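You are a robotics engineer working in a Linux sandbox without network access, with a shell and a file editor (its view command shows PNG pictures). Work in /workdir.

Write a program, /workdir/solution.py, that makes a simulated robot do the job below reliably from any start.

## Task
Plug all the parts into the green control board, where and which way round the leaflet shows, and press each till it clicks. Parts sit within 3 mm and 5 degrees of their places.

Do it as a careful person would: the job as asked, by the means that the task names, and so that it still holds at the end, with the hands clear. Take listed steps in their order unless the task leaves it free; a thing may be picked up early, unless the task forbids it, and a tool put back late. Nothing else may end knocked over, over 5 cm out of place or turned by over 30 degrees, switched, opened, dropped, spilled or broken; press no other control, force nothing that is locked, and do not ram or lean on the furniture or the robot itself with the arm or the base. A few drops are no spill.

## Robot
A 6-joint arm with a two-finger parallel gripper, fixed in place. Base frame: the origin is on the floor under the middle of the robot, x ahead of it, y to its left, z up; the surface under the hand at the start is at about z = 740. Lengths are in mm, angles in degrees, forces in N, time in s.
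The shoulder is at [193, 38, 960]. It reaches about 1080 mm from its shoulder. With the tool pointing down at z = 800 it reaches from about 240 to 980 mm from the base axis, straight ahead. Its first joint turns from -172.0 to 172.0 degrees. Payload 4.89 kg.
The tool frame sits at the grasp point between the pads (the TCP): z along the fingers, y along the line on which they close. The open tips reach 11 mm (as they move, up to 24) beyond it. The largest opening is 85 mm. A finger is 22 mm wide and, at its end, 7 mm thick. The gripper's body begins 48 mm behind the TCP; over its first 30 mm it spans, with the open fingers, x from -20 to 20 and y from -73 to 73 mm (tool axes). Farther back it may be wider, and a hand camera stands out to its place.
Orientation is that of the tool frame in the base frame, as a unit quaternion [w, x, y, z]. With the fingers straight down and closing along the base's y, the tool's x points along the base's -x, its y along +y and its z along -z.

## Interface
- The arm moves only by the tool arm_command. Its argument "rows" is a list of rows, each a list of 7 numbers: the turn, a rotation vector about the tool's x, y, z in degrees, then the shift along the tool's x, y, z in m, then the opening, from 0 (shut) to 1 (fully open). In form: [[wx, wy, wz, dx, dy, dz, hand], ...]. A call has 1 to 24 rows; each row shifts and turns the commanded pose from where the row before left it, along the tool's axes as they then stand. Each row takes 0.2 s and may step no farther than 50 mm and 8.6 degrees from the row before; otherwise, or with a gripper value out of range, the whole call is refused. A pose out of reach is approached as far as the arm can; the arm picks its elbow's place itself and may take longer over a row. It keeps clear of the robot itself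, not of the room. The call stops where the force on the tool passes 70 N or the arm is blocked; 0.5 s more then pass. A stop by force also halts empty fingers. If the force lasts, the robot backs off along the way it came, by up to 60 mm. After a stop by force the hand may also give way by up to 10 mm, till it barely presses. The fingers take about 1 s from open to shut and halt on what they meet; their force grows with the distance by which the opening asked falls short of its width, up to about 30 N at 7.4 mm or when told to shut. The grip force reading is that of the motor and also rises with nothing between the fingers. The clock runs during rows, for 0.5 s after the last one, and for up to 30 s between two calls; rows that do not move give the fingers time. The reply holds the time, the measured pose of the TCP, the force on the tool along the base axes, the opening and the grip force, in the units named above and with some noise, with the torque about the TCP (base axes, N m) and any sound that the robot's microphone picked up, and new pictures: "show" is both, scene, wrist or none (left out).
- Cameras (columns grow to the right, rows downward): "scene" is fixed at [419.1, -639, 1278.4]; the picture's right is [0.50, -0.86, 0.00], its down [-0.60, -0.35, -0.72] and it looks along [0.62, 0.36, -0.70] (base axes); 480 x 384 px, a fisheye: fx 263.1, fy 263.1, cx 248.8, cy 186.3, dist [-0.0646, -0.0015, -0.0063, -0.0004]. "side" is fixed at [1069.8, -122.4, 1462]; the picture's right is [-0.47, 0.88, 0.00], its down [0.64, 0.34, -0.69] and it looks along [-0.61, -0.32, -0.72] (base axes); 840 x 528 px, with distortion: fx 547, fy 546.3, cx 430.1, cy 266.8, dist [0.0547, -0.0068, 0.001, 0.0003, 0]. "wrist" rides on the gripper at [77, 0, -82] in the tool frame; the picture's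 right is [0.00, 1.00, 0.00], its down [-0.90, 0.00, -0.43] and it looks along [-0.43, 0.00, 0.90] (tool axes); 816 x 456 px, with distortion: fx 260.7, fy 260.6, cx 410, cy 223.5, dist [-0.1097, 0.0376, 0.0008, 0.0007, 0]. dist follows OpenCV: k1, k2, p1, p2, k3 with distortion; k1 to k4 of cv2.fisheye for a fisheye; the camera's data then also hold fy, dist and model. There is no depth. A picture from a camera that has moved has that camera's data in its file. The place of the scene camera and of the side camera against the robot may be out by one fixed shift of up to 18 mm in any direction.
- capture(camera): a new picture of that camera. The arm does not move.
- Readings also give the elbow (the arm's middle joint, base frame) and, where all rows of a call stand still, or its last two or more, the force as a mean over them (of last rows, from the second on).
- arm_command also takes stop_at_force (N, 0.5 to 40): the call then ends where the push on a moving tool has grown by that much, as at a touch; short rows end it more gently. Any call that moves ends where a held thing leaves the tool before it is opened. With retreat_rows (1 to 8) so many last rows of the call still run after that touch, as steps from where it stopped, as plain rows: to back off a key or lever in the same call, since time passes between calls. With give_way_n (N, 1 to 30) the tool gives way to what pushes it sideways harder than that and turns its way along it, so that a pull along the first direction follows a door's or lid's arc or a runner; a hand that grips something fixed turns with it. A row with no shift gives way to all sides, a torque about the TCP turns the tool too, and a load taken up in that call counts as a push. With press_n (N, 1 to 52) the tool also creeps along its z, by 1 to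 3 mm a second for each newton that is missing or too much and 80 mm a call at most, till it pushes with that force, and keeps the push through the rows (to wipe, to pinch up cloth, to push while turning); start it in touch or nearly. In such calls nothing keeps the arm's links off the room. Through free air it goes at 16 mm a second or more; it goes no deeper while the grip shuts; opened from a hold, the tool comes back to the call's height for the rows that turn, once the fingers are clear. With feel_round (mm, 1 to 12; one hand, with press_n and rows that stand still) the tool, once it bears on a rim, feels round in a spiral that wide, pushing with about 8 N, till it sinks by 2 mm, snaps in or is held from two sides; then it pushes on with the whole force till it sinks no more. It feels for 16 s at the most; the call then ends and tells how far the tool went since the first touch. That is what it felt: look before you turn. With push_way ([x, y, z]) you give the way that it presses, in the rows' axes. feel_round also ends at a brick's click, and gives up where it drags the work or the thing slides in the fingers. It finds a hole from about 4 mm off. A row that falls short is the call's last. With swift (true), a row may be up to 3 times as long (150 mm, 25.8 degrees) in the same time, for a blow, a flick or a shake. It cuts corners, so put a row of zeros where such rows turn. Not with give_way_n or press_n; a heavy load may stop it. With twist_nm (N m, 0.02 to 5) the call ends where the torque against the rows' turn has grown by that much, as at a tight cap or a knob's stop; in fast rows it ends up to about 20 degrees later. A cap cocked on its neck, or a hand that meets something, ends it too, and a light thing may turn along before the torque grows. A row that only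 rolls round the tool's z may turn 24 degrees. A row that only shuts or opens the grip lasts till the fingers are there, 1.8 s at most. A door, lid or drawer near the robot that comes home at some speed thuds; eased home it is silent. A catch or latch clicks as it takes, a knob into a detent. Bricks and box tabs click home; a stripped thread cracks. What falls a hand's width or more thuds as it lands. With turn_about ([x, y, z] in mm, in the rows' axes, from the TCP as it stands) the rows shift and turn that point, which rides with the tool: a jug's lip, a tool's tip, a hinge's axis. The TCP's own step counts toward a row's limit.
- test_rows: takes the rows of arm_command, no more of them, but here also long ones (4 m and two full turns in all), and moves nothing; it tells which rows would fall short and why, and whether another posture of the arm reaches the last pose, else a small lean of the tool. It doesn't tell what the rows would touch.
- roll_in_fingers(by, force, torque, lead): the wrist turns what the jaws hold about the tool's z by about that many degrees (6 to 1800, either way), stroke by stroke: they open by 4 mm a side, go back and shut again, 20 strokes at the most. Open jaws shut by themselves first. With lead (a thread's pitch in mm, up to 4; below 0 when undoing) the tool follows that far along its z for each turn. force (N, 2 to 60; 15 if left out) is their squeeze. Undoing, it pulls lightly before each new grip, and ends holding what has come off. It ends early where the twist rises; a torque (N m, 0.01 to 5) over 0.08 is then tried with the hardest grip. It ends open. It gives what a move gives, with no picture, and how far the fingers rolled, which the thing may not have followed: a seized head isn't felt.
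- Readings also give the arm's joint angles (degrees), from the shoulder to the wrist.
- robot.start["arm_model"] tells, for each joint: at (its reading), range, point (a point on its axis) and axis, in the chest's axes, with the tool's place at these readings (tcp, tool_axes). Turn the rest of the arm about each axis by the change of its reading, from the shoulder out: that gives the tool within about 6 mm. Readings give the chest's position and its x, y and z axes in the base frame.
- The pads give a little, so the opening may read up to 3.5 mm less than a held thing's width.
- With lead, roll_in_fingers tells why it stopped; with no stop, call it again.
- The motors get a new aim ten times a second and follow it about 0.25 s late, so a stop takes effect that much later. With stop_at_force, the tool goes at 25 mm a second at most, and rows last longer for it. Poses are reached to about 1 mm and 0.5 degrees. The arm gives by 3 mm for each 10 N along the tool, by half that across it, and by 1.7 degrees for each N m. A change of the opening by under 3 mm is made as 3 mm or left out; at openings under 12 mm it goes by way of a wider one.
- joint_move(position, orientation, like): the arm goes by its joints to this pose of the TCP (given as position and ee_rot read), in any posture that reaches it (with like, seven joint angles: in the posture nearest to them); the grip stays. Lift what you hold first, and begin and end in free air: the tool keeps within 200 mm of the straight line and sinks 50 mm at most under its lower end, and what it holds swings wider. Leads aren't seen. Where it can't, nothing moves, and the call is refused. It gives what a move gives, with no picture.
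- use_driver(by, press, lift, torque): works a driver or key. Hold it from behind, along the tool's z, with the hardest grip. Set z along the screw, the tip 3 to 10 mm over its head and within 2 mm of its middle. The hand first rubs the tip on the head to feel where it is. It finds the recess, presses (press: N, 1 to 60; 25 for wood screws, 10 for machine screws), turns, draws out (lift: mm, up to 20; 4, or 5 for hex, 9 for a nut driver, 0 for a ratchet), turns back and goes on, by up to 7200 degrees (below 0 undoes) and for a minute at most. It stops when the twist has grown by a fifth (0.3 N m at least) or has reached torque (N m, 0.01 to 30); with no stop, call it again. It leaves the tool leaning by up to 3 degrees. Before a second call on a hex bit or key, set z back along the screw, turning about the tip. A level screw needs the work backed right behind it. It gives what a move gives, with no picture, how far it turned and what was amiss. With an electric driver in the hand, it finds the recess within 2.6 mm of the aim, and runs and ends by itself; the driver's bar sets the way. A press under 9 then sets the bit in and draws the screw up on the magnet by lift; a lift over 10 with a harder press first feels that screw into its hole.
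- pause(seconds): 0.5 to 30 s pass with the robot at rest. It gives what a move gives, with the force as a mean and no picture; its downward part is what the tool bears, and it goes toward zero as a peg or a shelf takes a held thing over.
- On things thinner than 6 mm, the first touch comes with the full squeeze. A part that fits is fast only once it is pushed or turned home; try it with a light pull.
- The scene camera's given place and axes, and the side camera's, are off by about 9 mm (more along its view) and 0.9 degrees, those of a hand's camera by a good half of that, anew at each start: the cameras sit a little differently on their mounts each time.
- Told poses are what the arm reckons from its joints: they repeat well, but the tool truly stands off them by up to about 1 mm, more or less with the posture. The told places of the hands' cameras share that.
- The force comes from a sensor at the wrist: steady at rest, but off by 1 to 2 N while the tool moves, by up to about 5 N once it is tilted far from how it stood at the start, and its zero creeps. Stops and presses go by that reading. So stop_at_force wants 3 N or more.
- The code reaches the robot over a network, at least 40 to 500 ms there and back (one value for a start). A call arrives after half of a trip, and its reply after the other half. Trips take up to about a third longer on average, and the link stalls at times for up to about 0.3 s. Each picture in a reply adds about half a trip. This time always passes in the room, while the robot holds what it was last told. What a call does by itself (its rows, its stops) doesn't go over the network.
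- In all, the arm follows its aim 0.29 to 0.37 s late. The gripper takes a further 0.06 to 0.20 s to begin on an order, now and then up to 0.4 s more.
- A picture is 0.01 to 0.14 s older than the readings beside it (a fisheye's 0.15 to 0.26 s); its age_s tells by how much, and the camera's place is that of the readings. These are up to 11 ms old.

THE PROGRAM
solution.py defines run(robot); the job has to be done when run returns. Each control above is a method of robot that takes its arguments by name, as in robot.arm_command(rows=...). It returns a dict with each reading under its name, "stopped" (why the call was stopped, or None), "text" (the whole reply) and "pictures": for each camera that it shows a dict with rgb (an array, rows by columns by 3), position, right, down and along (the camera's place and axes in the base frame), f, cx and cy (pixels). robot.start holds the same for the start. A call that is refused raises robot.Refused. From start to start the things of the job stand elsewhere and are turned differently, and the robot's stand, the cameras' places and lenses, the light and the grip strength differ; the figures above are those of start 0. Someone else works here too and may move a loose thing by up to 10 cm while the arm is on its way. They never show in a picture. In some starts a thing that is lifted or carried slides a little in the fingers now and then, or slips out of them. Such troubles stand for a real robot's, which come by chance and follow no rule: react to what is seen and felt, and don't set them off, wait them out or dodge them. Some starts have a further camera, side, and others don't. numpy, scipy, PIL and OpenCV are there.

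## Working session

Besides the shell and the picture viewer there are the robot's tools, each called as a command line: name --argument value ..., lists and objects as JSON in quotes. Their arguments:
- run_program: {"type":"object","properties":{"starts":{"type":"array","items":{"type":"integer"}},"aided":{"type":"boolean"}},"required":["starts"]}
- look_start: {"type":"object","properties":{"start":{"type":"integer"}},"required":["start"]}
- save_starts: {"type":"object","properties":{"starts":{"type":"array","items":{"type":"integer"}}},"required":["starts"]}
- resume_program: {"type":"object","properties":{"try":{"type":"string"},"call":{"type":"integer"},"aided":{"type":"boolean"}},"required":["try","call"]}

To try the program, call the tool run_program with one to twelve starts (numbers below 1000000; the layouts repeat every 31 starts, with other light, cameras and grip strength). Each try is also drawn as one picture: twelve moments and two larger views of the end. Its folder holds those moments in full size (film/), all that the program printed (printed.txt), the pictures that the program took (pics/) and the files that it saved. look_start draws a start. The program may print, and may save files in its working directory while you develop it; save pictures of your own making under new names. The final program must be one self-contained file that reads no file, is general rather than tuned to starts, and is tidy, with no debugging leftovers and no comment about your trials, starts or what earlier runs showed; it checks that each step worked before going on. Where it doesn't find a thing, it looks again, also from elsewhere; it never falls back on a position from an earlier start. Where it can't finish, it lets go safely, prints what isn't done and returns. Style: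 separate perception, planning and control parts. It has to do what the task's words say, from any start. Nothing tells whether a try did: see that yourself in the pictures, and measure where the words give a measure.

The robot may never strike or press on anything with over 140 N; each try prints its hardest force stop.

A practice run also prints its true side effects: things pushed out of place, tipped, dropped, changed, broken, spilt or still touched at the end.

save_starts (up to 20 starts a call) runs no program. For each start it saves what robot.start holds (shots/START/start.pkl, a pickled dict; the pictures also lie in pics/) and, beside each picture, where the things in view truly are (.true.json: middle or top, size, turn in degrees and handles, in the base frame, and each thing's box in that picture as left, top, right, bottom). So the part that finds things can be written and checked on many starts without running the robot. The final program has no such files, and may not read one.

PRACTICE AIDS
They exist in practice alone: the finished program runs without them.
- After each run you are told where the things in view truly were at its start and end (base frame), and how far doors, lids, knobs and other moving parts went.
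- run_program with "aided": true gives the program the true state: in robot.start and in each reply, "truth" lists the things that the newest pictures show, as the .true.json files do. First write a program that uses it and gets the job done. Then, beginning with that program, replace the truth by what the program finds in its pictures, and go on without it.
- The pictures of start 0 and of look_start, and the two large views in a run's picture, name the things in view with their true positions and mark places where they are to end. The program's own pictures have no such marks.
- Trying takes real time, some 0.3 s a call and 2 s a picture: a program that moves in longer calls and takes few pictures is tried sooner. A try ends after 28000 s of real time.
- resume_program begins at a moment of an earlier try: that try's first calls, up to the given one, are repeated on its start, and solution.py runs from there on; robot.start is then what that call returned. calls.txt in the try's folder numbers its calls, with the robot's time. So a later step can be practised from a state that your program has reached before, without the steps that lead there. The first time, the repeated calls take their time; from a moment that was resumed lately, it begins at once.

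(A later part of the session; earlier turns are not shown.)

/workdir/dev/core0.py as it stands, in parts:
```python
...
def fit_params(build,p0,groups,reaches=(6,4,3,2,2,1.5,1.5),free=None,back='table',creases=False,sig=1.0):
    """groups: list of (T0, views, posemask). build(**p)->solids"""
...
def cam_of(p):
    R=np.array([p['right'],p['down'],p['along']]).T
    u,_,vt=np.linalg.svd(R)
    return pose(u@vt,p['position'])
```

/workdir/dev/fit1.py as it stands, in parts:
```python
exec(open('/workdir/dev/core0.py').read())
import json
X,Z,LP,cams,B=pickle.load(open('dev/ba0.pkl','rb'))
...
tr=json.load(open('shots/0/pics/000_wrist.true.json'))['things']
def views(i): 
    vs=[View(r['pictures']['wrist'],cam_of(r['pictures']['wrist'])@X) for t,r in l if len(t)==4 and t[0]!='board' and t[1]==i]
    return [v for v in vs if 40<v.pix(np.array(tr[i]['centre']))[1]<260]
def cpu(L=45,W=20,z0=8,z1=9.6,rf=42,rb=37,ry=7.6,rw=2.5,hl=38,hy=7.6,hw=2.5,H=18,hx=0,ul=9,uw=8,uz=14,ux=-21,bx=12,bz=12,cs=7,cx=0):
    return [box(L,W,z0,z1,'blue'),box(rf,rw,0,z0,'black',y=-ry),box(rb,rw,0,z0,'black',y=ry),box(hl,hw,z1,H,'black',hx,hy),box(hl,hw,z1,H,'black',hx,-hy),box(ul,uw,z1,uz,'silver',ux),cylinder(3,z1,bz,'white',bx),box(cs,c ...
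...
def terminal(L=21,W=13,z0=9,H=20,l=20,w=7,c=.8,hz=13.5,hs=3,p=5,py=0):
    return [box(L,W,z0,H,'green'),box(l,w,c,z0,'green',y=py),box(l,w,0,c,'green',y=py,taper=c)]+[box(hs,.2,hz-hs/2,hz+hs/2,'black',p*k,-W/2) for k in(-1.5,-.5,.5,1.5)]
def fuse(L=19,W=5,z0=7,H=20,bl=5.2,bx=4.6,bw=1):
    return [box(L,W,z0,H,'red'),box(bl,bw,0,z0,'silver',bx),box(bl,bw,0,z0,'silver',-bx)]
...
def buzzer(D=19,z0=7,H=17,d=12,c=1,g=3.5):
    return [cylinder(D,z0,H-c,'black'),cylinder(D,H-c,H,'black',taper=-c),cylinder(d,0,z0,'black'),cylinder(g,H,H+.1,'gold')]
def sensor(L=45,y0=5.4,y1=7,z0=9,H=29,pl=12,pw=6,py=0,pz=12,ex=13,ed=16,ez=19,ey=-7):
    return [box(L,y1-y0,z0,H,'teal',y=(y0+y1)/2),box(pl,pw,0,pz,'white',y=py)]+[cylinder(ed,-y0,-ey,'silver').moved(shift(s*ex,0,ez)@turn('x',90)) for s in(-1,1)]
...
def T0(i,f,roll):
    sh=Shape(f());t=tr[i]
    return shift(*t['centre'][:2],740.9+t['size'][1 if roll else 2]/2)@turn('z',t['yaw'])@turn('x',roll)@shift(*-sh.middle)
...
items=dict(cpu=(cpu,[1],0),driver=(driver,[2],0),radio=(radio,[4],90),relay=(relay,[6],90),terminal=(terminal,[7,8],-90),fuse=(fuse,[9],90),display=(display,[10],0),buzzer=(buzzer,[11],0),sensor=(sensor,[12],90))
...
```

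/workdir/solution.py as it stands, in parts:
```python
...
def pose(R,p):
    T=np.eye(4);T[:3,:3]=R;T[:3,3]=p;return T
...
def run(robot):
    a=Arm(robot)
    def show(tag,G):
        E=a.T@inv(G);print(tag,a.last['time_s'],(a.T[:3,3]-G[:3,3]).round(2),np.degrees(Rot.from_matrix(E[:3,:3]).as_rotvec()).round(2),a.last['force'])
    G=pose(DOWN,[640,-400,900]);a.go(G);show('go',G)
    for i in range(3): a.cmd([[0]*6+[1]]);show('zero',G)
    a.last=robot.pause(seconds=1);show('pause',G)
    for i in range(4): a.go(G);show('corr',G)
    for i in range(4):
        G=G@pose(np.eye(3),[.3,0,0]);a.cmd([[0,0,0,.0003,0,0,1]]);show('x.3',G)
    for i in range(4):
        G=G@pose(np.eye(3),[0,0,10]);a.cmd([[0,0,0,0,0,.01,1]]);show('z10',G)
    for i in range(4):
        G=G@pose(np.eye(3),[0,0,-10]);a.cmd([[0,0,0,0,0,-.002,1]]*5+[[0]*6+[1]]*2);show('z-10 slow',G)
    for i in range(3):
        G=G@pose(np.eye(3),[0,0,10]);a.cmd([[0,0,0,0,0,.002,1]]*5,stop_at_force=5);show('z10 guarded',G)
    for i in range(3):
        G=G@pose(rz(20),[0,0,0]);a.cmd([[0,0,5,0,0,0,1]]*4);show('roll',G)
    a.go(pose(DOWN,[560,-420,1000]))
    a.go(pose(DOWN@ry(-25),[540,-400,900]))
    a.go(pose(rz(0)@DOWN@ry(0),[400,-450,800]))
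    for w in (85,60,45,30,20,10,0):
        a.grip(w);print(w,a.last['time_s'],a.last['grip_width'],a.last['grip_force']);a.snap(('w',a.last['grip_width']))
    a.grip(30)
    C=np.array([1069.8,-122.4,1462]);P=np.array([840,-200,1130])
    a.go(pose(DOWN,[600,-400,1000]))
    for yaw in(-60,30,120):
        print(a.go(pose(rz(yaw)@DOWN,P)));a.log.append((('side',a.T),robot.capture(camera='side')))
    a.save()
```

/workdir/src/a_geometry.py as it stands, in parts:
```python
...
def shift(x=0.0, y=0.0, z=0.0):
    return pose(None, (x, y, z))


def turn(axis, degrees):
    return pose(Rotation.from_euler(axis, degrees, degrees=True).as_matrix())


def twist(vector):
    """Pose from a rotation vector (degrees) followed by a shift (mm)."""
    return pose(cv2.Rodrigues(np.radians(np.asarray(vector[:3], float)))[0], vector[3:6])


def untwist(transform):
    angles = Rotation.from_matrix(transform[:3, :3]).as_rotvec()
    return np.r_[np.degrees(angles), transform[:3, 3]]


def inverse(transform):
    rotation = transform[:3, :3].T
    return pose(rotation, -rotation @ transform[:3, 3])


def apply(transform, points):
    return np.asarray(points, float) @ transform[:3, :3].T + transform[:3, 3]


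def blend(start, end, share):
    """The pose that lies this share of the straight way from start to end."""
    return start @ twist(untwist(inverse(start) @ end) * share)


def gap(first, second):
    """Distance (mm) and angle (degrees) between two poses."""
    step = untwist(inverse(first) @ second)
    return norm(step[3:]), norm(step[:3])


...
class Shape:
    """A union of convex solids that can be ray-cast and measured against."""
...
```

View /workdir/pics/m.png

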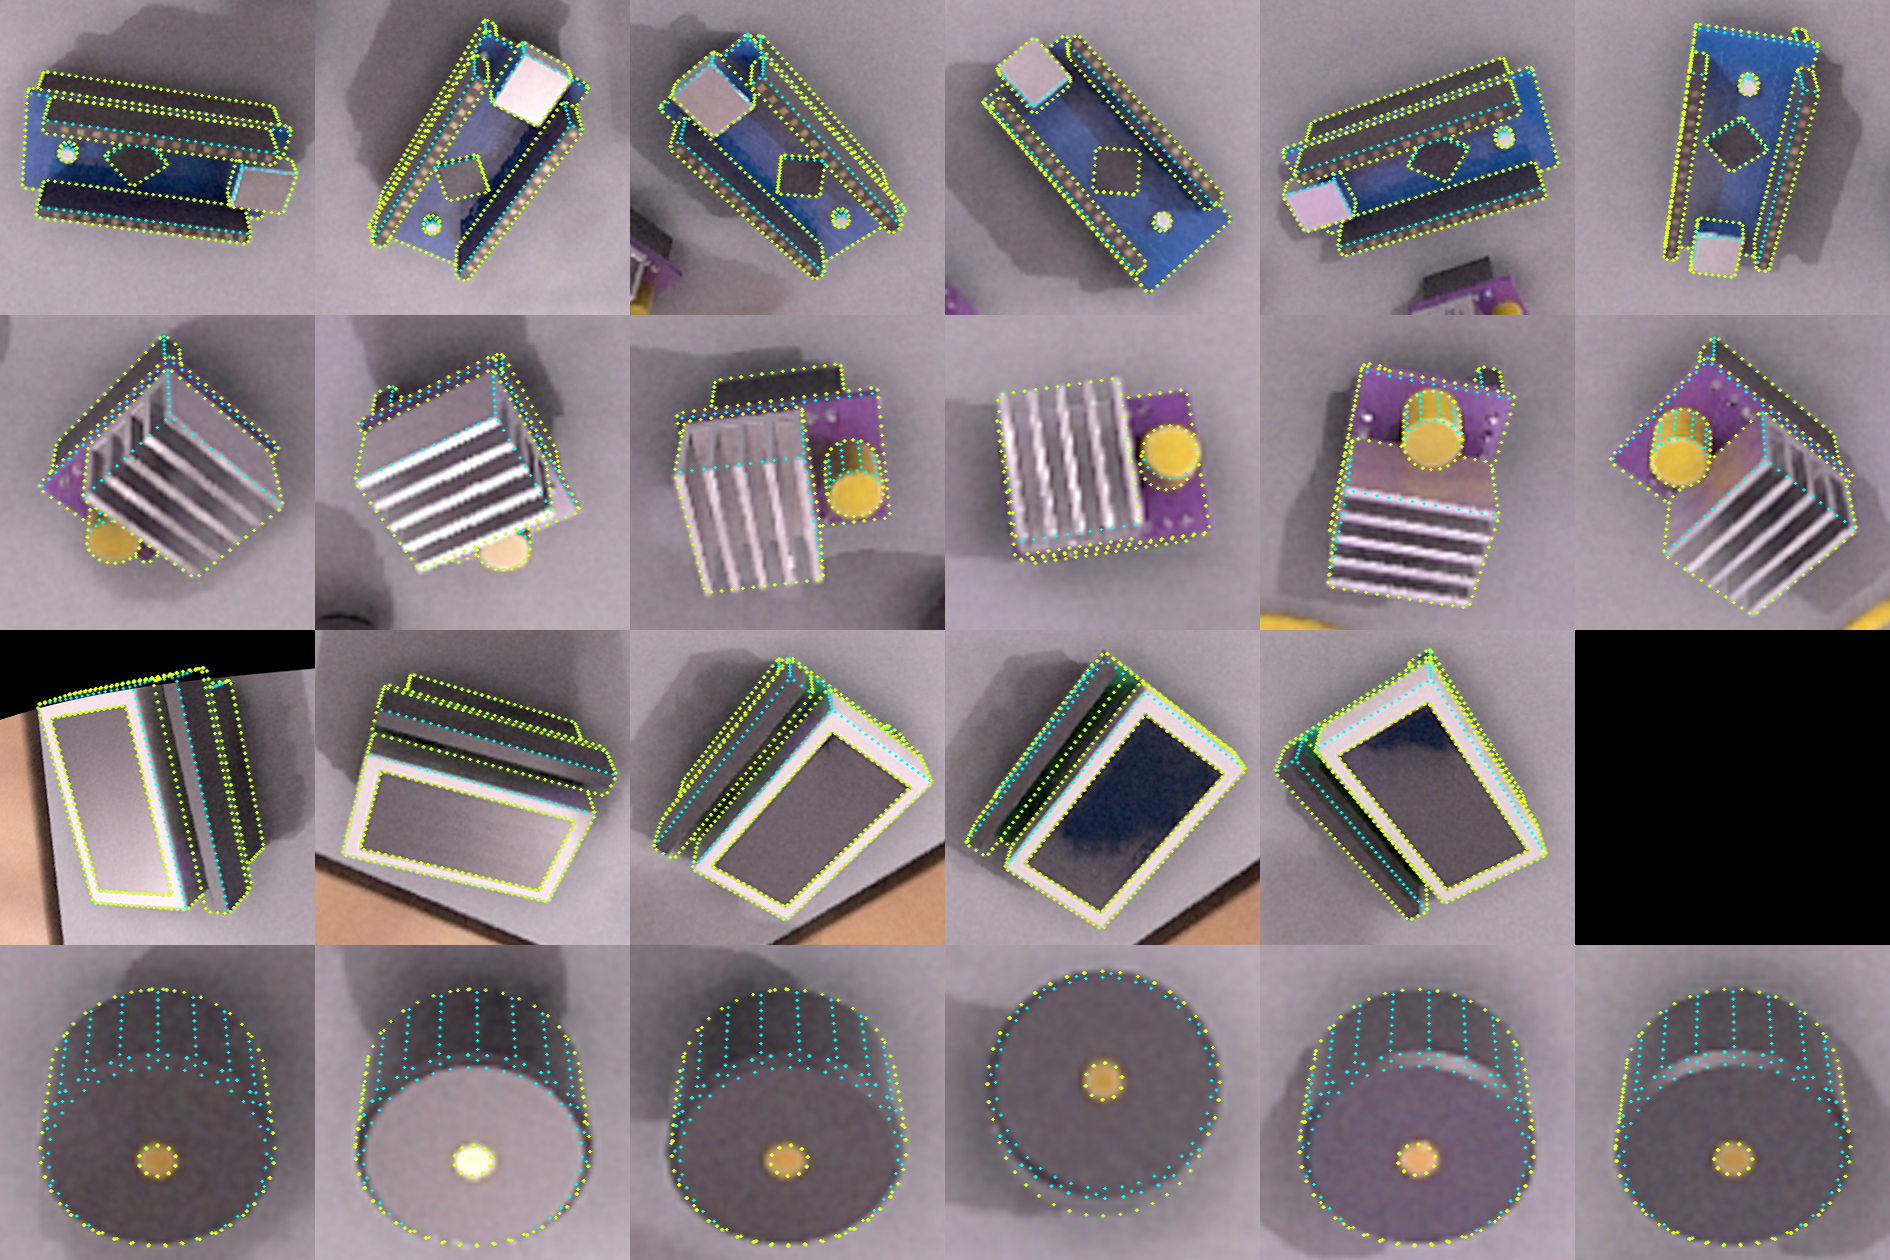

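```bash
cd /workdir; cat > dev/fit5.py <<'E'
exec(open('/workdir/dev/fit1.py').read().split("if __name__")[0])
tr[7]['yaw']+=180;tr[8]['yaw']+=180
M=dict(cpu=cpu(45.6,19.7,8.5,10.2,43,38,8.2,1.9,37.8,8.6,2.4,18.3,0,9.7,8.7,15.2,-19.7,15,12.3,7.9,3),
driver=driver(23.7,17.8,8.5,10.1,21,16,7.2,1.9,13.9,17,-4,21,7.9,6.3,16.8),
radio=radio(29.7,17.8,8.5,10.1,27,22,7.2,1.9,21.8,7.9,18,-10,5.9,25.6,11.5,11.7,4,12.8),
relay=relay(18.7,15,6.6,22.3,17.1,13,.7),terminal=terminal(20.5,12.7,8.2,19.7,20,7.2,.6,13.1,2.9,5,0),fuse=fuse(18.7,4.6,7,19.7,5.3,4.65,.8),
display=display(39.6,29.6,8.5,10.2,37,32,13.2,1.9,39.5,21.6,-4,18.5,34,17,39.7,13.6,18.3),buzzer=buzzer(18.8,6,17,13,.7,3),sensor=sensor(45,5.4,6.6,8.5,28.6,12,5.5,.5,12,13,16,18.5,-7))
out={}
for n,(f,ids,roll) in items.items():
    for i in ids:
        p,Ts=fit_params(lambda:M[n],{},[(T0(i,f,roll),views(i),FR)],reaches=(4,3,2,1.5))
        out[i]=Ts[0];print(n,apply(Ts[0],Shape(M[n]).corners)[:,2].min())
out['B']=B@twist([0,0,-.03,.25,-.1,18.8]);out['X']=X
pickle.dump(out,open('dev/poses0.pkl','wb'))
E
python3 dev/fit5.py | grep -v med
cat > dev/xp.py <<'E'
exec(open('/workdir/dev/core0.py').read())
PO=pickle.load(open('/workdir/dev/poses0.pkl','rb'));B=PO['B']
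def tip(w): return np.sqrt(57.5**2-(w/2-5.7)**2)-33.2
DOWN=pose(np.diag([-1.,1,-1]))
def tool_of(r):
    w,x,y,z=r['ee_rot'];return pose(Rotation.from_quat([x,y,z,w]).as_matrix(),r['position'])
class A:
    def __init__(s,robot,hand=1.): s.r=robot;s.last=robot.start;s.aim=tool_of(s.last);s.hand=hand;s.log=[]
    @property
    def T(s): return tool_of(s.last)
    def cmd(s,rows,**k):
        s.last=s.r.arm_command(rows=rows,**k)
        extra=[x for x in s.last['text'].split('\n') if x.split(':')[0] not in('time_s','position','ee_rot','force','torque','grip_width','grip_force','joint angles','elbow','chest position','chest axes') and not x.startswith('joints allow')]
        if extra: print('   >>',extra,[k for k in s.last if k not in s.r.start])
        return s.last
    def go(s,G,step=40,rot=7,still=0,**k):
        d,a=gap(s.aim,G);n=max(1,int(np.ceil(max(d/step,a/rot))));rows=[];P=s.aim
        for i in range(1,n+1):
            Q=blend(s.aim,G,i/n);v=untwist(inverse(P)@Q);P=Q;rows.append([*v[:3].tolist(),*(v[3:]/1000).tolist(),s.hand])
        rows+=[[0]*6+[s.hand]]*still
        for i in range(0,len(rows),24):
            if s.cmd(rows[i:i+24],**k)['stopped']: s.aim=s.T;return False
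        s.aim=G;return True
    def grip(s,w): s.hand=w/85;s.cmd([[0]*6+[s.hand]]);print('grip',w,s.last['grip_width'],s.last['grip_force'],s.last['force'])
    def snap(s,tag=''): s.log.append((tag,s.T,s.last['grip_width'],s.r.capture(camera='wrist')['pictures']['wrist']))
    def via(s,G,z=900):
        P=s.aim.copy();P[2,3]=max(z,P[2,3]);s.go(P);Q=G.copy();Q[2,3]=z
        s.last=s.r.joint_move(position=Q[:3,3].tolist(),orientation=np.roll(Rotation.from_matrix(Q[:3,:3]).as_quat(),1).tolist());s.aim=Q
        print('jm',s.last['joint angles'],np.round(gap(s.T,Q),2),s.last['stopped']);s.go(G)
    def rep(s,tag,G):
        E=untwist(inverse(B)@s.T@inverse(G)@B);d=B[:3,:3].T@(s.T[:3,3]-G[:3,3])
        print(tag,'t',s.last['time_s'],'d',d.round(2),'rot',E[:3].round(1),'F',(B[:3,:3].T@s.last['force']).round(1),'M',(B[:3,:3].T@s.last['torque']).round(2),s.last['grip_width'])
    def save(s): pickle.dump(s.log,open('log.pkl','wb'))
E
cat > dev/e1.py <<'E'
def run(robot):
    a=A(robot)
    def job(P,g,S,w,hs):
        G=P@g;a.grip(w+12);a.via(shift(0,0,30)@G);a.go(G,10);a.rep('pick',G);a.grip(0);a.snap('held');a.go(shift(0,0,60)@G);a.snap('lifted')
        G=S@g;a.via(shift(0,0,hs[0]+10)@G);a.snap('above')
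        for h in hs:
            a.go(shift(0,0,h)@G,1,still=3);a.rep(f'h{h}',G)
            if a.last['force'][2]>35: break
        a.snap('in');a.grip(w+8);a.rep('open',G);a.go(shift(0,0,40)@a.aim,10);a.snap('after')
    # cpu: closing along y
    job(PO[1],shift(0,0,9.5+tip(20))@DOWN@turn('z',180),B@shift(-14,0,0),20,[9,7,6,5,4,3,2,1,0,-1,-2,-3,-4,-5,-6,-7,-8])
    # relay: lean 45 toward +y of the part
    for sgn in (0,):
        g=shift(0,-4.5,11)@turn('x',-45)@DOWN@turn('z',-90)@shift(0,0,-tip(19)+3)
        g=shift(0,-2,13)@turn('x',-45)@DOWN@turn('z',-90)@shift(0,0,-tip(19)-3.5)
        c=apply(g,[[x,0,tip(19)] for x in(-11,11)]);print(c,apply(PO[6],c),apply(PO[6]@g,[77,0,-82]),apply(g,[77,0,-82]))
    job(PO[6],g,B@shift(42,48,0)@turn('z',180),19,[9,7,6,5,4,3,2,1,0,-1,-2,-3,-4,-5,-6,-7,-8])
    a.save()
E
cat dev/xp.py dev/e1.py > solution.py
python3 - <<'E'
exec(open('/workdir/dev/xp.py').read())
for z in(90,-90):
    g=shift(0,0,15)@turn('x',-45)@DOWN@turn('z',z)@shift(0,0,-tip(19)-2)
    c=apply(g,[[x,0,tip(19)] for x in(-11,11)]);print(c,apply(PO[6],c),apply(PO[6]@g,[77,0,-82]),apply(g,[77,0,-82]))
E
```

```text
cpu 741.0702920441211
driver 740.8769536788731
radio 741.0808081562151
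relay 741.1836978106812
terminal 741.1124283746065
terminal 741.4446984333171
fuse 741.2545726156015
display 741.0748180732285
buzzer 740.7922335624847
sensor 741.0985113736112
[[ 2.44249065e-15 -6.36396103e+00  2.41923882e+01]
 [-2.44249065e-15  9.19238816e+00  8.63603897e+00]] [[ 444.22966902 -342.20515062  742.31975279]
 [ 457.48901715 -350.34088182  757.876088  ]] [ 433.27617618 -335.48426041  879.62172676] [-1.70974346e-14  1.30938001e+02  3.70435571e+01]
[[ 2.44249065e-15  9.19238816e+00  8.63603897e+00]
 [-2.44249065e-15 -6.36396103e+00  2.41923882e+01]] [[ 457.48901715 -350.34088182  757.876088  ]
 [ 444.22966902 -342.20515062  742.31975279]] [ 340.46073924 -278.53414203  770.72738033] [-1.70974346e-14  2.20435571e+01  1.45938001e+02]
```

```bash
cd /workdir; python3 - <<'E'
s=open('dev/e1.py').read()
i=s.index("    for sgn");j=s.index("    job(PO[6]")
s=s[:i]+"    g=shift(0,0,14)@turn('x',-45)@DOWN@turn('z',90)@shift(0,0,-tip(19)-1.8)\n"+s[j:]
s=s.replace("shift(0,0,9.5+tip(20))@DOWN@turn('z',180)","shift(0,0,8+tip(20))@DOWN@turn('z',180)")
open('dev/e1.py','w').write(s)
E
cat dev/xp.py dev/e1.py > solution.py
```

```text
(no output)
```

run_program --starts '[0]'

```text
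start 0: the program ran to its end; ended at 109 s after 68 calls; force stops 0; side effects: none; picture: runs/008_start0/film.png
truly, at the start (base frame, mm): carrier board middle [656.0, -517.0, 759.0], turned -173.0 degrees; processor module middle [451.0, -514.0, 749.0], turned 1.0 degrees; motor driver middle [385.0, -300.0, 751.0], turned 58.0 degrees; motor driver middle [448.0, -558.0, 751.0], turned 5.0 degrees; radio module middle [632.0, -294.0, 749.0], turned -60.0 degrees; relay middle [499.0, -564.0, 748.0], turned -149.0 degrees; relay middle [455.0, -349.0, 748.0], turned -121.0 degrees; terminal block middle [425.0, -420.0, 746.0], turned -64.0 degrees; terminal block middle [829.0, -357.0, 746.0], turned -14.0 degrees; blade fuse middle [481.0, -425.0, 743.0], turned 94.0 degrees; display module middle [845.0, -512.0, 749.0], turned 103.0 degrees; buzzer middle [428.0, -298.0, 749.0], turned 80.0 degrees; distance sensor middle [790.0, -291.0, 747.0], turned -137.0 degrees; speed knob middle [462.0, -608.0, 748.0], turned -5.0 degrees; yellow plug middle [180.0, -366.0, 766.0], turned 0.0 degrees; blue plug middle [180.0, -406.0, 766.0], turned 0.0 degrees
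truly, at the end (base frame, mm): carrier board middle [656.0, -517.0, 759.0], turned -173.0 degrees; processor module middle [671.0, -515.0, 768.0], turned -173.0 degrees; motor driver middle [385.0, -300.0, 751.0], turned 58.0 degrees; motor driver middle [448.0, -558.0, 751.0], turned 5.0 degrees; radio module middle [632.0, -294.0, 749.0], turned -60.0 degrees; relay middle [499.0, -564.0, 748.0], turned -149.0 degrees; relay middle [620.0, -569.0, 769.0], turned 7.0 degrees; terminal block middle [425.0, -420.0, 746.0], turned -64.0 degrees; terminal block middle [829.0, -357.0, 746.0], turned -14.0 degrees; blade fuse middle [481.0, -425.0, 743.0], turned 94.0 degrees; display module middle [845.0, -512.0, 749.0], turned 103.0 degrees; buzzer middle [428.0, -298.0, 749.0], turned 80.0 degrees; distance sensor middle [790.0, -291.0, 747.0], turned -137.0 degrees; speed knob middle [462.0, -608.0, 748.0], turned -5.0 degrees; control board leaflet middle [596.0, -742.0, 873.0], turned 177.0 degrees; parts holder middle [640.0, -356.0, 748.0], turned -180.0 degrees
  0.13] 18.8
   >> ['mean force: [-0.53, -0.72, 6.9]'] ['mean force', "joints allow a turn about the tool's z of"]
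h2 t 88.1 d [-0.15  0.08  4.63] rot [ 0.2  0.  -0.1] F [0.7 0.6 6.9] M [-0.25  0.05  0.13] 18.8
   >> ['mean force: [-0.87, -0.61, 8.74]'] ['mean force', "joints allow a turn about the tool's z of"]
h1 t 89.7 d [-0.16 -0.02  4.63] rot [ 0.3  0.1 -0.2] F [0.9 0.4 9. ] M [-0.25  0.01  0.1 ] 18.8
   >> ['mean force: [-1.11, -0.48, 10.57]'] ['mean force', "joints allow a turn about the tool's z of"]
h0 t 91.4 d [-0.28 -0.21  4.63] rot [ 0.4  0.  -0.1] F [ 1.3  0.2 10.5] M [-0.21  0.05  0.13] 18.8
   >> ['mean force: [-1.37, -0.33, 12.26]'] ['mean force', "joints allow a turn about the tool's z of"]
h-1 t 93.0 d [-0.39 -0.3   4.53] rot [ 0.5  0.2 -0.2] F [ 1.4  0.  12.3] M [-0.18  0.    0.11] 18.8
   >> ['mean force: [-1.63, -0.19, 14.0]'] ['mean force', "joints allow a turn about the tool's z of"]
h-2 t 94.8 d [-0.4  -0.4   4.53] rot [ 0.6  0.  -0.2] F [ 1.5 -0.1 14. ] M [-0.16 -0.01  0.09] 18.8
   >> ['mean force: [-1.93, -0.02, 15.7]'] ['mean force', "joints allow a turn about the tool's z of"]
h-3 t 96.5 d [-0.52 -0.48  4.43] rot [ 0.7  0.1 -0.1] F [ 1.7 -0.2 15.8] M [-0.14 -0.01  0.09] 18.8
   >> ['mean force: [-1.17, 1.38, 12.87]'] ['mean force', "joints allow a turn about the tool's z of"]
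h-4 t 98.1 d [-0.65 -0.77  0.63] rot [ 0.3  0.1 -0.1] F [ 0.8 -2.  13.2] M [-0.31  0.04  0.13] 18.8
   >> ['mean force: [-0.2, 1.03, 14.02]'] ['mean force', "joints allow a turn about the tool's z of"]
h-5 t 99.8 d [-0.56 -0.88  0.53] rot [ 0.5  0.2 -0.2] F [-0.1 -0.8 14.1] M [-0.27  0.07  0.14] 18.8
   >> ['mean force: [-0.43, 1.29, 15.54]'] ['mean force', "joints allow a turn about the tool's z of"]
h-6 t 101.4 d [-0.47 -0.89  0.43] rot [ 0.6  0.3 -0.1] F [ 0.1 -1.1 15.8] M [-0.22  0.07  0.13] 18.8
   >> ['mean force: [-2.15, 3.66, 17.93]'] ['mean force', "joints allow a turn about the tool's z of"]
h-7 t 103.2 d [-0.56 -0.88  0.43] rot [ 0.6  0.2 -0.1] F [ 1.6 -4.  18.1] M [-0.26  0.03  0.13] 18.8
   >> ['mean force: [-1.41, 2.21, 18.05]', 'heard: snap'] ['mean force', "joints allow a turn about the tool's z of", 'heard']
h-8 t 104.7 d [-0.71 -0.46 -0.57] rot [ 0.4  0.2 -0.2] F [ 1.7 -2.5 17.4] M [-0.24  0.05  0.17] 18.8
   >> ['mean force: [-0.9, -0.51, 2.66]'] ['mean force', "joints allow a turn about the tool's z of"]
grip 27 26.8 0.0 [-1.1, -0.4, 2.3]
open t 107.1 d [-0.73 -0.56 -0.47] rot [ 0.4  0.2 -0.2] F [1.1 0.3 2.3] M [-0.31  0.1   0.18] 26.8
```

```bash
cd /workdir; grep -v "mean force: [^']*'\] " runs/008_start0/printed.txt | head -42 | cut -c1-130; python3 - <<'E'
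import pickle,cv2,numpy as np
l=pickle.load(open('runs/008_start0/log.pkl','rb'))
ims=[cv2.resize(((p['rgb'][170:380,305:515]/255.)**.6*255).astype(np.uint8),(378,378),interpolation=cv2.INTER_CUBIC) for t,T,w,p in l]
cv2.imwrite('pics/m.png',np.vstack([np.hstack(ims[:5]),np.hstack(ims[5:])])[...,::-1])
E
```

```text
grip 32 32.5 0.0 [0.0, 0.2, 0.0]
jm [-64.6, 27.0, 0.0, 93.0, 120.0, 90.2, 114.5] [0.14 0.23] None
pick t 9.9 d [ 0.14 -0.33 -0.31] rot [-0.  -0.2 -0. ] F [-0.4 -0.1  0.5] M [ 0.01 -0.06  0.02] 32.5
grip 0 19.5 29.4 [0.4, 0.1, 0.7]
jm [-49.8, 46.9, 0.0, 59.2, 106.0, 90.0, -56.6] [0.47 0.32] None
h9 t 23.2 d [-0.76  0.06  8.76] rot [ 0.   0.  -0.3] F [-0.3  0.   0.3] M [-0.   -0.03  0.  ] 19.5
h7 t 25.0 d [-0.67 -0.05  6.76] rot [ 0.   0.  -0.3] F [-0.4  0.1  0.3] M [-0.01 -0.04  0.  ] 19.5
h6 t 26.5 d [-0.45  0.12  5.86] rot [ 0.   0.  -0.3] F [-0.5  0.6  0.5] M [-0.07 -0.08  0.01] 19.5
h5 t 28.1 d [-0.55  0.14  4.46] rot [ 0.   0.  -0.3] F [-0.4  0.   0.5] M [ 0.   -0.05  0.  ] 19.5
h4 t 30.6 d [-0.56  0.04  4.46] rot [ 0.   0.  -0.3] F [-0.4 -0.1  3. ] M [-0.01 -0.02  0.02] 19.5
h3 t 32.1 d [-0.56  0.04  4.36] rot [ 0.   0.  -0.3] F [ 0.  -0.7  5.1] M [-0.   -0.04  0.03] 19.5
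h2 t 33.7 d [-0.56  0.04  4.36] rot [ 0.1  0.1 -0.3] F [-2.2 -1.8  6.8] M [-0.02 -0.08  0.04] 19.5
h1 t 35.3 d [-0.56  0.04  4.36] rot [ 0.1  0.1 -0.2] F [-1.9 -2.4  8.8] M [-0.03 -0.09  0.04] 19.5
h0 t 36.8 d [-0.56  0.04  4.36] rot [ 0.1  0.1 -0.2] F [-1.2 -2.9 10.9] M [-0.03 -0.04  0.06] 19.5
h-1 t 38.4 d [-0.56  0.04  4.36] rot [ 0.   0.1 -0.2] F [-1.  -3.1 12.6] M [-0.09 -0.07  0.08] 19.5
h-2 t 39.9 d [-0.66  0.05  4.26] rot [ 0.   0.1 -0.2] F [-0.8 -3.4 14.6] M [-0.11 -0.07  0.09] 19.5
h-3 t 41.5 d [-0.66  0.05  4.26] rot [ 0.   0.1 -0.2] F [-0.7 -4.1 16.5] M [-0.12 -0.13  0.1 ] 19.5
h-4 t 43.1 d [-0.66  0.05  4.26] rot [ 0.   0.2 -0.1] F [-0.1 -4.3 18.4] M [-0.15 -0.09  0.1 ] 19.5
h-5 t 44.6 d [-0.66  0.05  4.26] rot [ 0.   0.2 -0.1] F [ 0.3 -4.8 20.4] M [-0.18 -0.09  0.1 ] 19.5
h-6 t 46.2 d [-0.76  0.06  4.16] rot [ 0.   0.2 -0.1] F [ 0.7 -5.3 22. ] M [-0.17 -0.09  0.11] 19.5
h-7 t 47.7 d [-0.76  0.06  4.16] rot [ 0.   0.2 -0.1] F [ 1.2 -5.9 24. ] M [-0.2  -0.09  0.13] 19.5
h-8 t 49.3 d [-0.77 -0.04  4.06] rot [ 0.1  0.2 -0.1] F [ 1.9 -6.9 26.6] M [-0.22 -0.05  0.11] 19.5
grip 28 28.8 0.0 [0.4, 0.2, 0.6]
open t 52.6 d [-0.86  0.07  5.26] rot [ 0.1  0.2 -0.1] F [-0.4 -0.1  0.6] M [ 0.01 -0.05  0.01] 28.8
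grip 31 31.5 0.2 [0.1, 0.3, 0.1]
jm [-70.2, 12.2, 0.0, 146.4, 196.5, 63.8, 150.5] [0.37 0.21] None
pick t 64.8 d [ 0.24 -0.16 -0.35] rot [-0.2 -0.1 -0.1] F [ 1.1 -0.3  2.1] M [-0.12 -0.07  0.12] 31.5
grip 0 18.8 29.5 [-1.0, 0.2, 2.1]
jm [-47.2, 41.6, 0.0, 91.8, 172.3, 114.5, 27.2] [0.37 0.12] None
h9 t 77.9 d [0.37 0.21 9.93] rot [-0.1  0.  -0. ] F [0.6 0.5 2.6] M [-0.39  0.05  0.13] 18.8
h7 t 79.9 d [0.35 0.02 7.83] rot [-0.1  0.  -0. ] F [0.9 0.8 2. ] M [-0.34  0.08  0.15] 18.8
h6 t 81.5 d [0.26 0.13 6.83] rot [-0.1  0.  -0. ] F [0.8 0.3 2.4] M [-0.32  0.08  0.15] 18.8
h5 t 83.2 d [0.49 0.3  5.63] rot [-0.1  0.  -0. ] F [0.8 0.5 2.7] M [-0.38  0.07  0.14] 18.8
h4 t 84.8 d [0.28 0.23 5.13] rot [-0.  -0.  -0.1] F [0.  0.9 3.7] M [-0.33  0.04  0.12] 18.8
h3 t 86.3 d [-0.05  0.06  4.73] rot [0.2 0.1 0. ] F [-0.3  0.8  6.5] M [-0.3   0.04  0.13] 18.8
h2 t 88.1 d [-0.15  0.08  4.63] rot [ 0.2  0.  -0.1] F [0.7 0.6 6.9] M [-0.25  0.05  0.13] 18.8
h1 t 89.7 d [-0.16 -0.02  4.63] rot [ 0.3  0.1 -0.2] F [0.9 0.4 9. ] M [-0.25  0.01  0.1 ] 18.8
h0 t 91.4 d [-0.28 -0.21  4.63] rot [ 0.4  0.  -0.1] F [ 1.3  0.2 10.5] M [-0.21  0.05  0.13] 18.8
h-1 t 93.0 d [-0.39 -0.3   4.53] rot [ 0.5  0.2 -0.2] F [ 1.4  0.  12.3] M [-0.18  0.    0.11] 18.8
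h-2 t 94.8 d [-0.4  -0.4   4.53] rot [ 0.6  0.  -0.2] F [ 1.5 -0.1 14. ] M [-0.16 -0.01  0.09] 18.8
h-3 t 96.5 d [-0.52 -0.48  4.43] rot [ 0.7  0.1 -0.1] F [ 1.7 -0.2 15.8] M [-0.14 -0.01  0.09] 18.8
h-4 t 98.1 d [-0.65 -0.77  0.63] rot [ 0.3  0.1 -0.1] F [ 0.8 -2.  13.2] M [-0.31  0.04  0.13] 18.8
```

View /workdir/pics/m.png

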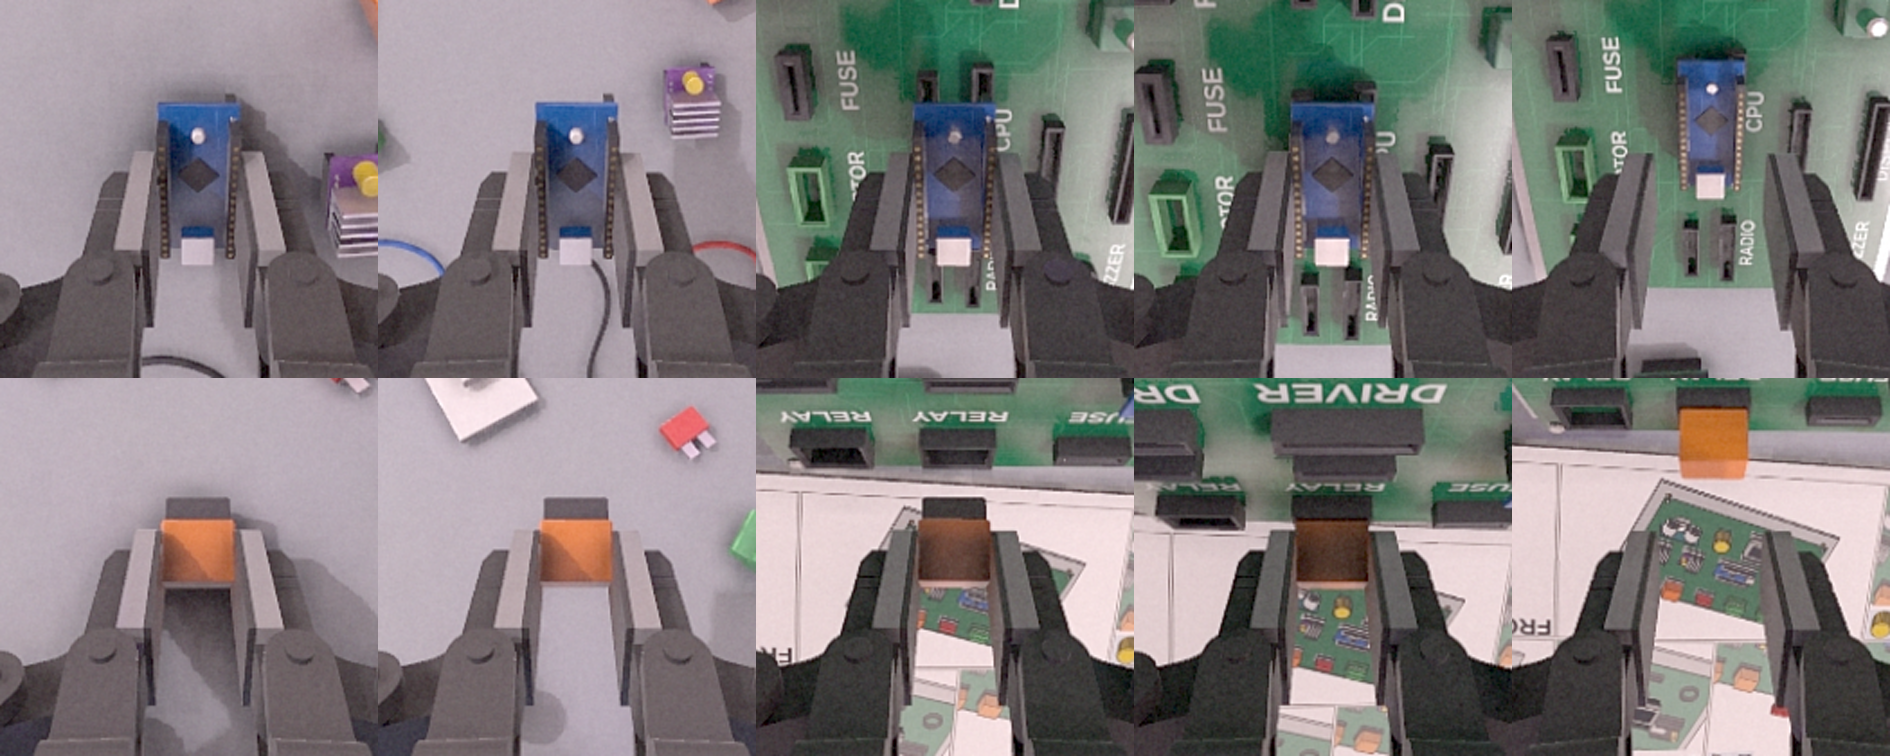

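```bash
cd /workdir; head -16 runs/008_start0/calls.txt | tr '\n' ';'; sed -i "s/and not x.startswith('joints allow')/and not x.startswith(('joints allow','mean force'))/; s/print('   >>',extra,.*/print('   >>',extra)/" dev/xp.py; cat > dev/e1.py <<'E'
def run(robot):
    a=A(robot,0.)
    g=shift(0,0,8+tip(20))@DOWN@turn('z',180);G=B@shift(-14,0,0)@g
    a.via(shift(0,0,19)@G,810)
    for dx,dy in((0,0),(.5,0),(-.5,0),(0,.5),(0,-.5),(1,0),(0,1)):
        H=B@shift(-14+dx,dy,0)@g
        a.go(shift(0,0,8)@H,10);a.rep(f'pre {dx} {dy}',G);a.go(shift(0,0,-3)@H,1,stop_at_force=4);a.rep('   guard',G);a.go(shift(0,0,10)@a.aim,10)
    for dx,dy in((1,0),(0,1),(-1.5,-1),(2,2)):
        H=B@shift(-14+dx,dy,0)@g
        a.go(shift(0,0,7)@H,10);a.rep(f'pre {dx} {dy}',G)
        a.cmd([[0]*7]*2,press_n=9,feel_round=3);a.rep('   feel',G);a.aim=a.T
        a.cmd([[0]*7]*2);a.rep('   zero',G)
        a.go(shift(0,0,12)@a.aim,10);a.rep('   up',G)
    a.go(shift(0,0,7)@G,10);a.cmd([[0]*7]*2,press_n=35,feel_round=3);a.rep('   feel',G);a.aim=a.T
    a.snap('in');a.grip(28);a.rep('open',G);a.go(shift(0,0,40)@a.aim,10);a.snap('after');a.save()
E
cat dev/xp.py dev/e1.py > solution.py
```

```text
1 1.6 s arm_command;2 2.5 s arm_command;3 7.2 s joint_move;4 8.5 s arm_command;5 9.9 s arm_command;6 11.2 s arm_command;7 11.3 s capture;8 12.7 s arm_command;9 12.8 s capture;10 14.0 s arm_command;11 18.3 s joint_move;12 19.7 s arm_command;13 19.8 s capture;14 23.2 s arm_command;15 25.0 s arm_command;16 26.5 s arm_command;
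```

resume_program --try "runs/008_start0" --call 12

```text
start 0: the program ran to its end; ended at 105 s after 46 calls; force stops 0; side effects: none; picture: runs/009_start0/film.png
truly, at the start (base frame, mm): carrier board middle [656.0, -517.0, 759.0], turned -173.0 degrees; processor module middle [451.0, -514.0, 749.0], turned 1.0 degrees; motor driver middle [385.0, -300.0, 751.0], turned 58.0 degrees; motor driver middle [448.0, -558.0, 751.0], turned 5.0 degrees; radio module middle [632.0, -294.0, 749.0], turned -60.0 degrees; relay middle [499.0, -564.0, 748.0], turned -149.0 degrees; relay middle [455.0, -349.0, 748.0], turned -121.0 degrees; terminal block middle [425.0, -420.0, 746.0], turned -64.0 degrees; terminal block middle [829.0, -357.0, 746.0], turned -14.0 degrees; blade fuse middle [481.0, -425.0, 743.0], turned 94.0 degrees; display module middle [845.0, -512.0, 749.0], turned 103.0 degrees; buzzer middle [428.0, -298.0, 749.0], turned 80.0 degrees; distance sensor middle [790.0, -291.0, 747.0], turned -137.0 degrees; speed knob middle [462.0, -608.0, 748.0], turned -5.0 degrees; yellow plug middle [180.0, -366.0, 766.0], turned 0.0 degrees; blue plug middle [180.0, -406.0, 766.0], turned 0.0 degrees
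truly, at the end (base frame, mm): carrier board middle [656.0, -516.0, 759.0], turned -173.0 degrees; processor module middle [670.0, -514.0, 767.0], turned -173.0 degrees; motor driver middle [385.0, -300.0, 751.0], turned 58.0 degrees; motor driver middle [448.0, -558.0, 751.0], turned 5.0 degrees; radio module middle [632.0, -294.0, 749.0], turned -60.0 degrees; relay middle [499.0, -564.0, 748.0], turned -149.0 degrees; relay middle [455.0, -349.0, 748.0], turned -121.0 degrees; terminal block middle [425.0, -420.0, 746.0], turned -64.0 degrees; terminal block middle [829.0, -357.0, 746.0], turned -14.0 degrees; blade fuse middle [481.0, -425.0, 743.0], turned 94.0 degrees; display module middle [845.0, -512.0, 749.0], turned 103.0 degrees; buzzer middle [428.0, -298.0, 749.0], turned 80.0 degrees; distance sensor middle [790.0, -291.0, 747.0], turned -137.0 degrees; speed knob middle [462.0, -608.0, 748.0], turned -5.0 degrees; parts holder middle [640.0, -356.0, 748.0], turned -180.0 degrees; control board leaflet middle [596.0, -742.0, 873.0], turned 177.0 degrees
measured one']
   feel t 62.3 d [-1.6  -0.24  0.86] rot [-0.1 -0.2 -0.2] F [0.4 0.5 2.8] M [0.01 0.01 0.  ] 19.5
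   zero t 63.5 d [-1.6  -0.24  0.96] rot [-0.2 -0.2 -0.2] F [ 0.4 -0.1  1.2] M [-0.    0.05  0.01] 19.5
   up t 64.7 d [-1.58 -0.04 12.76] rot [-0.1 -0.2 -0.2] F [-0.  -0.2 -0.1] M [ 0.03  0.02 -0.02] 19.5
pre 0 1 t 65.6 d [-0.36  1.72  6.36] rot [-0.1 -0.2 -0.2] F [ 0.  -0.6  0.8] M [ 0.09 -0.    0.  ] 19.5
   >> ['the tool went since the first touch: [0.4, 2.5, -4.8]', 'stopped in row 2: it sank and bears again, or is held from two sides; the commanded pose is now the measured one']
   feel t 74.1 d [-0.76 -0.75  1.06] rot [ 0.1  0.5 -0.2] F [ 0.2 -0.3  1.3] M [0.08 0.03 0.  ] 19.5
   zero t 75.3 d [-0.76 -0.75  1.06] rot [ 0.1  0.5 -0.2] F [ 0.5 -0.3  0.3] M [0.09 0.06 0.  ] 19.5
   up t 76.4 d [-0.66 -0.76 12.86] rot [ 0.1  0.5 -0.2] F [ 0.3  0.4 -0.1] M [-0.06  0.05 -0.01] 19.5
pre -1.5 -1 t 77.4 d [-1.49 -0.96  7.26] rot [ 0.2  0.2 -0.2] F [ 0.1 -0.1  0.8] M [ 0.01 -0.    0.01] 19.5
   >> ['the tool went since the first touch: [-0.8, 0.0, 0.2]', 'stopped in row 2: it sank and bears again, or is held from two sides; the commanded pose is now the measured one']
   feel t 83.3 d [-0.76 -0.75  1.16] rot [0.4 0.8 0.3] F [-1.5  0.4  1. ] M [ 0.09 -0.06 -0.03] 19.5
   zero t 84.4 d [-0.76 -0.75  1.26] rot [0.4 0.8 0.3] F [-1.  -0.2  0.4] M [ 0.05 -0.06 -0.02] 19.5
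   up t 85.6 d [-0.75 -0.65 12.86] rot [0.4 0.8 0.4] F [-0.  -0.1  0.4] M [ 0.01 -0.01 -0.01] 19.5
pre 2 2 t 86.6 d [2.59 1.97 6.86] rot [0.1 0.1 0.4] F [0.1 0.1 0.2] M [-0.02  0.    0.  ] 19.5
   >> ['the tool went since the first touch: [-1.4, -1.9, -6.0]', 'stopped in row 2: it sank and bears again, or is held from two sides; the commanded pose is now the measured one']
   feel t 90.8 d [ 3.93  3.82 -0.24] rot [ 0.1  0.1 -0.3] F [-0.1  0.4  1.7] M [ 0.03 -0.02  0.  ] 19.5
   zero t 92.0 d [ 3.93  3.82 -0.14] rot [ 0.1  0.1 -0.3] F [-0.1  0.3  0.5] M [-0.04 -0.01  0.  ] 19.5
   up t 93.2 d [ 4.24  3.88 10.86] rot [ 0.1  0.1 -0.3] F [0.  0.  0.3] M [0. 0. 0.] 19.5
   >> ['the tool went since the first touch: [0.7, 1.3, -5.1]', 'heard: snap', 'stopped in row 2: it sank and bears again, or is held from two sides; the commanded pose is now the measured one']
   feel t 101.4 d [-1.06 -0.71 -0.14] rot [ 0.3 -0.   0.3] F [ 0.1 -0.7  2. ] M [-0.01  0.05  0.  ] 19.5
grip 28 27.5 0.1 [0.0, 0.0, 0.2]
open t 103.4 d [-1.17 -0.8  -1.24] rot [ 0.3 -0.   0.3] F [0.  0.  0.2] M [0.   0.02 0.01] 27.5
```

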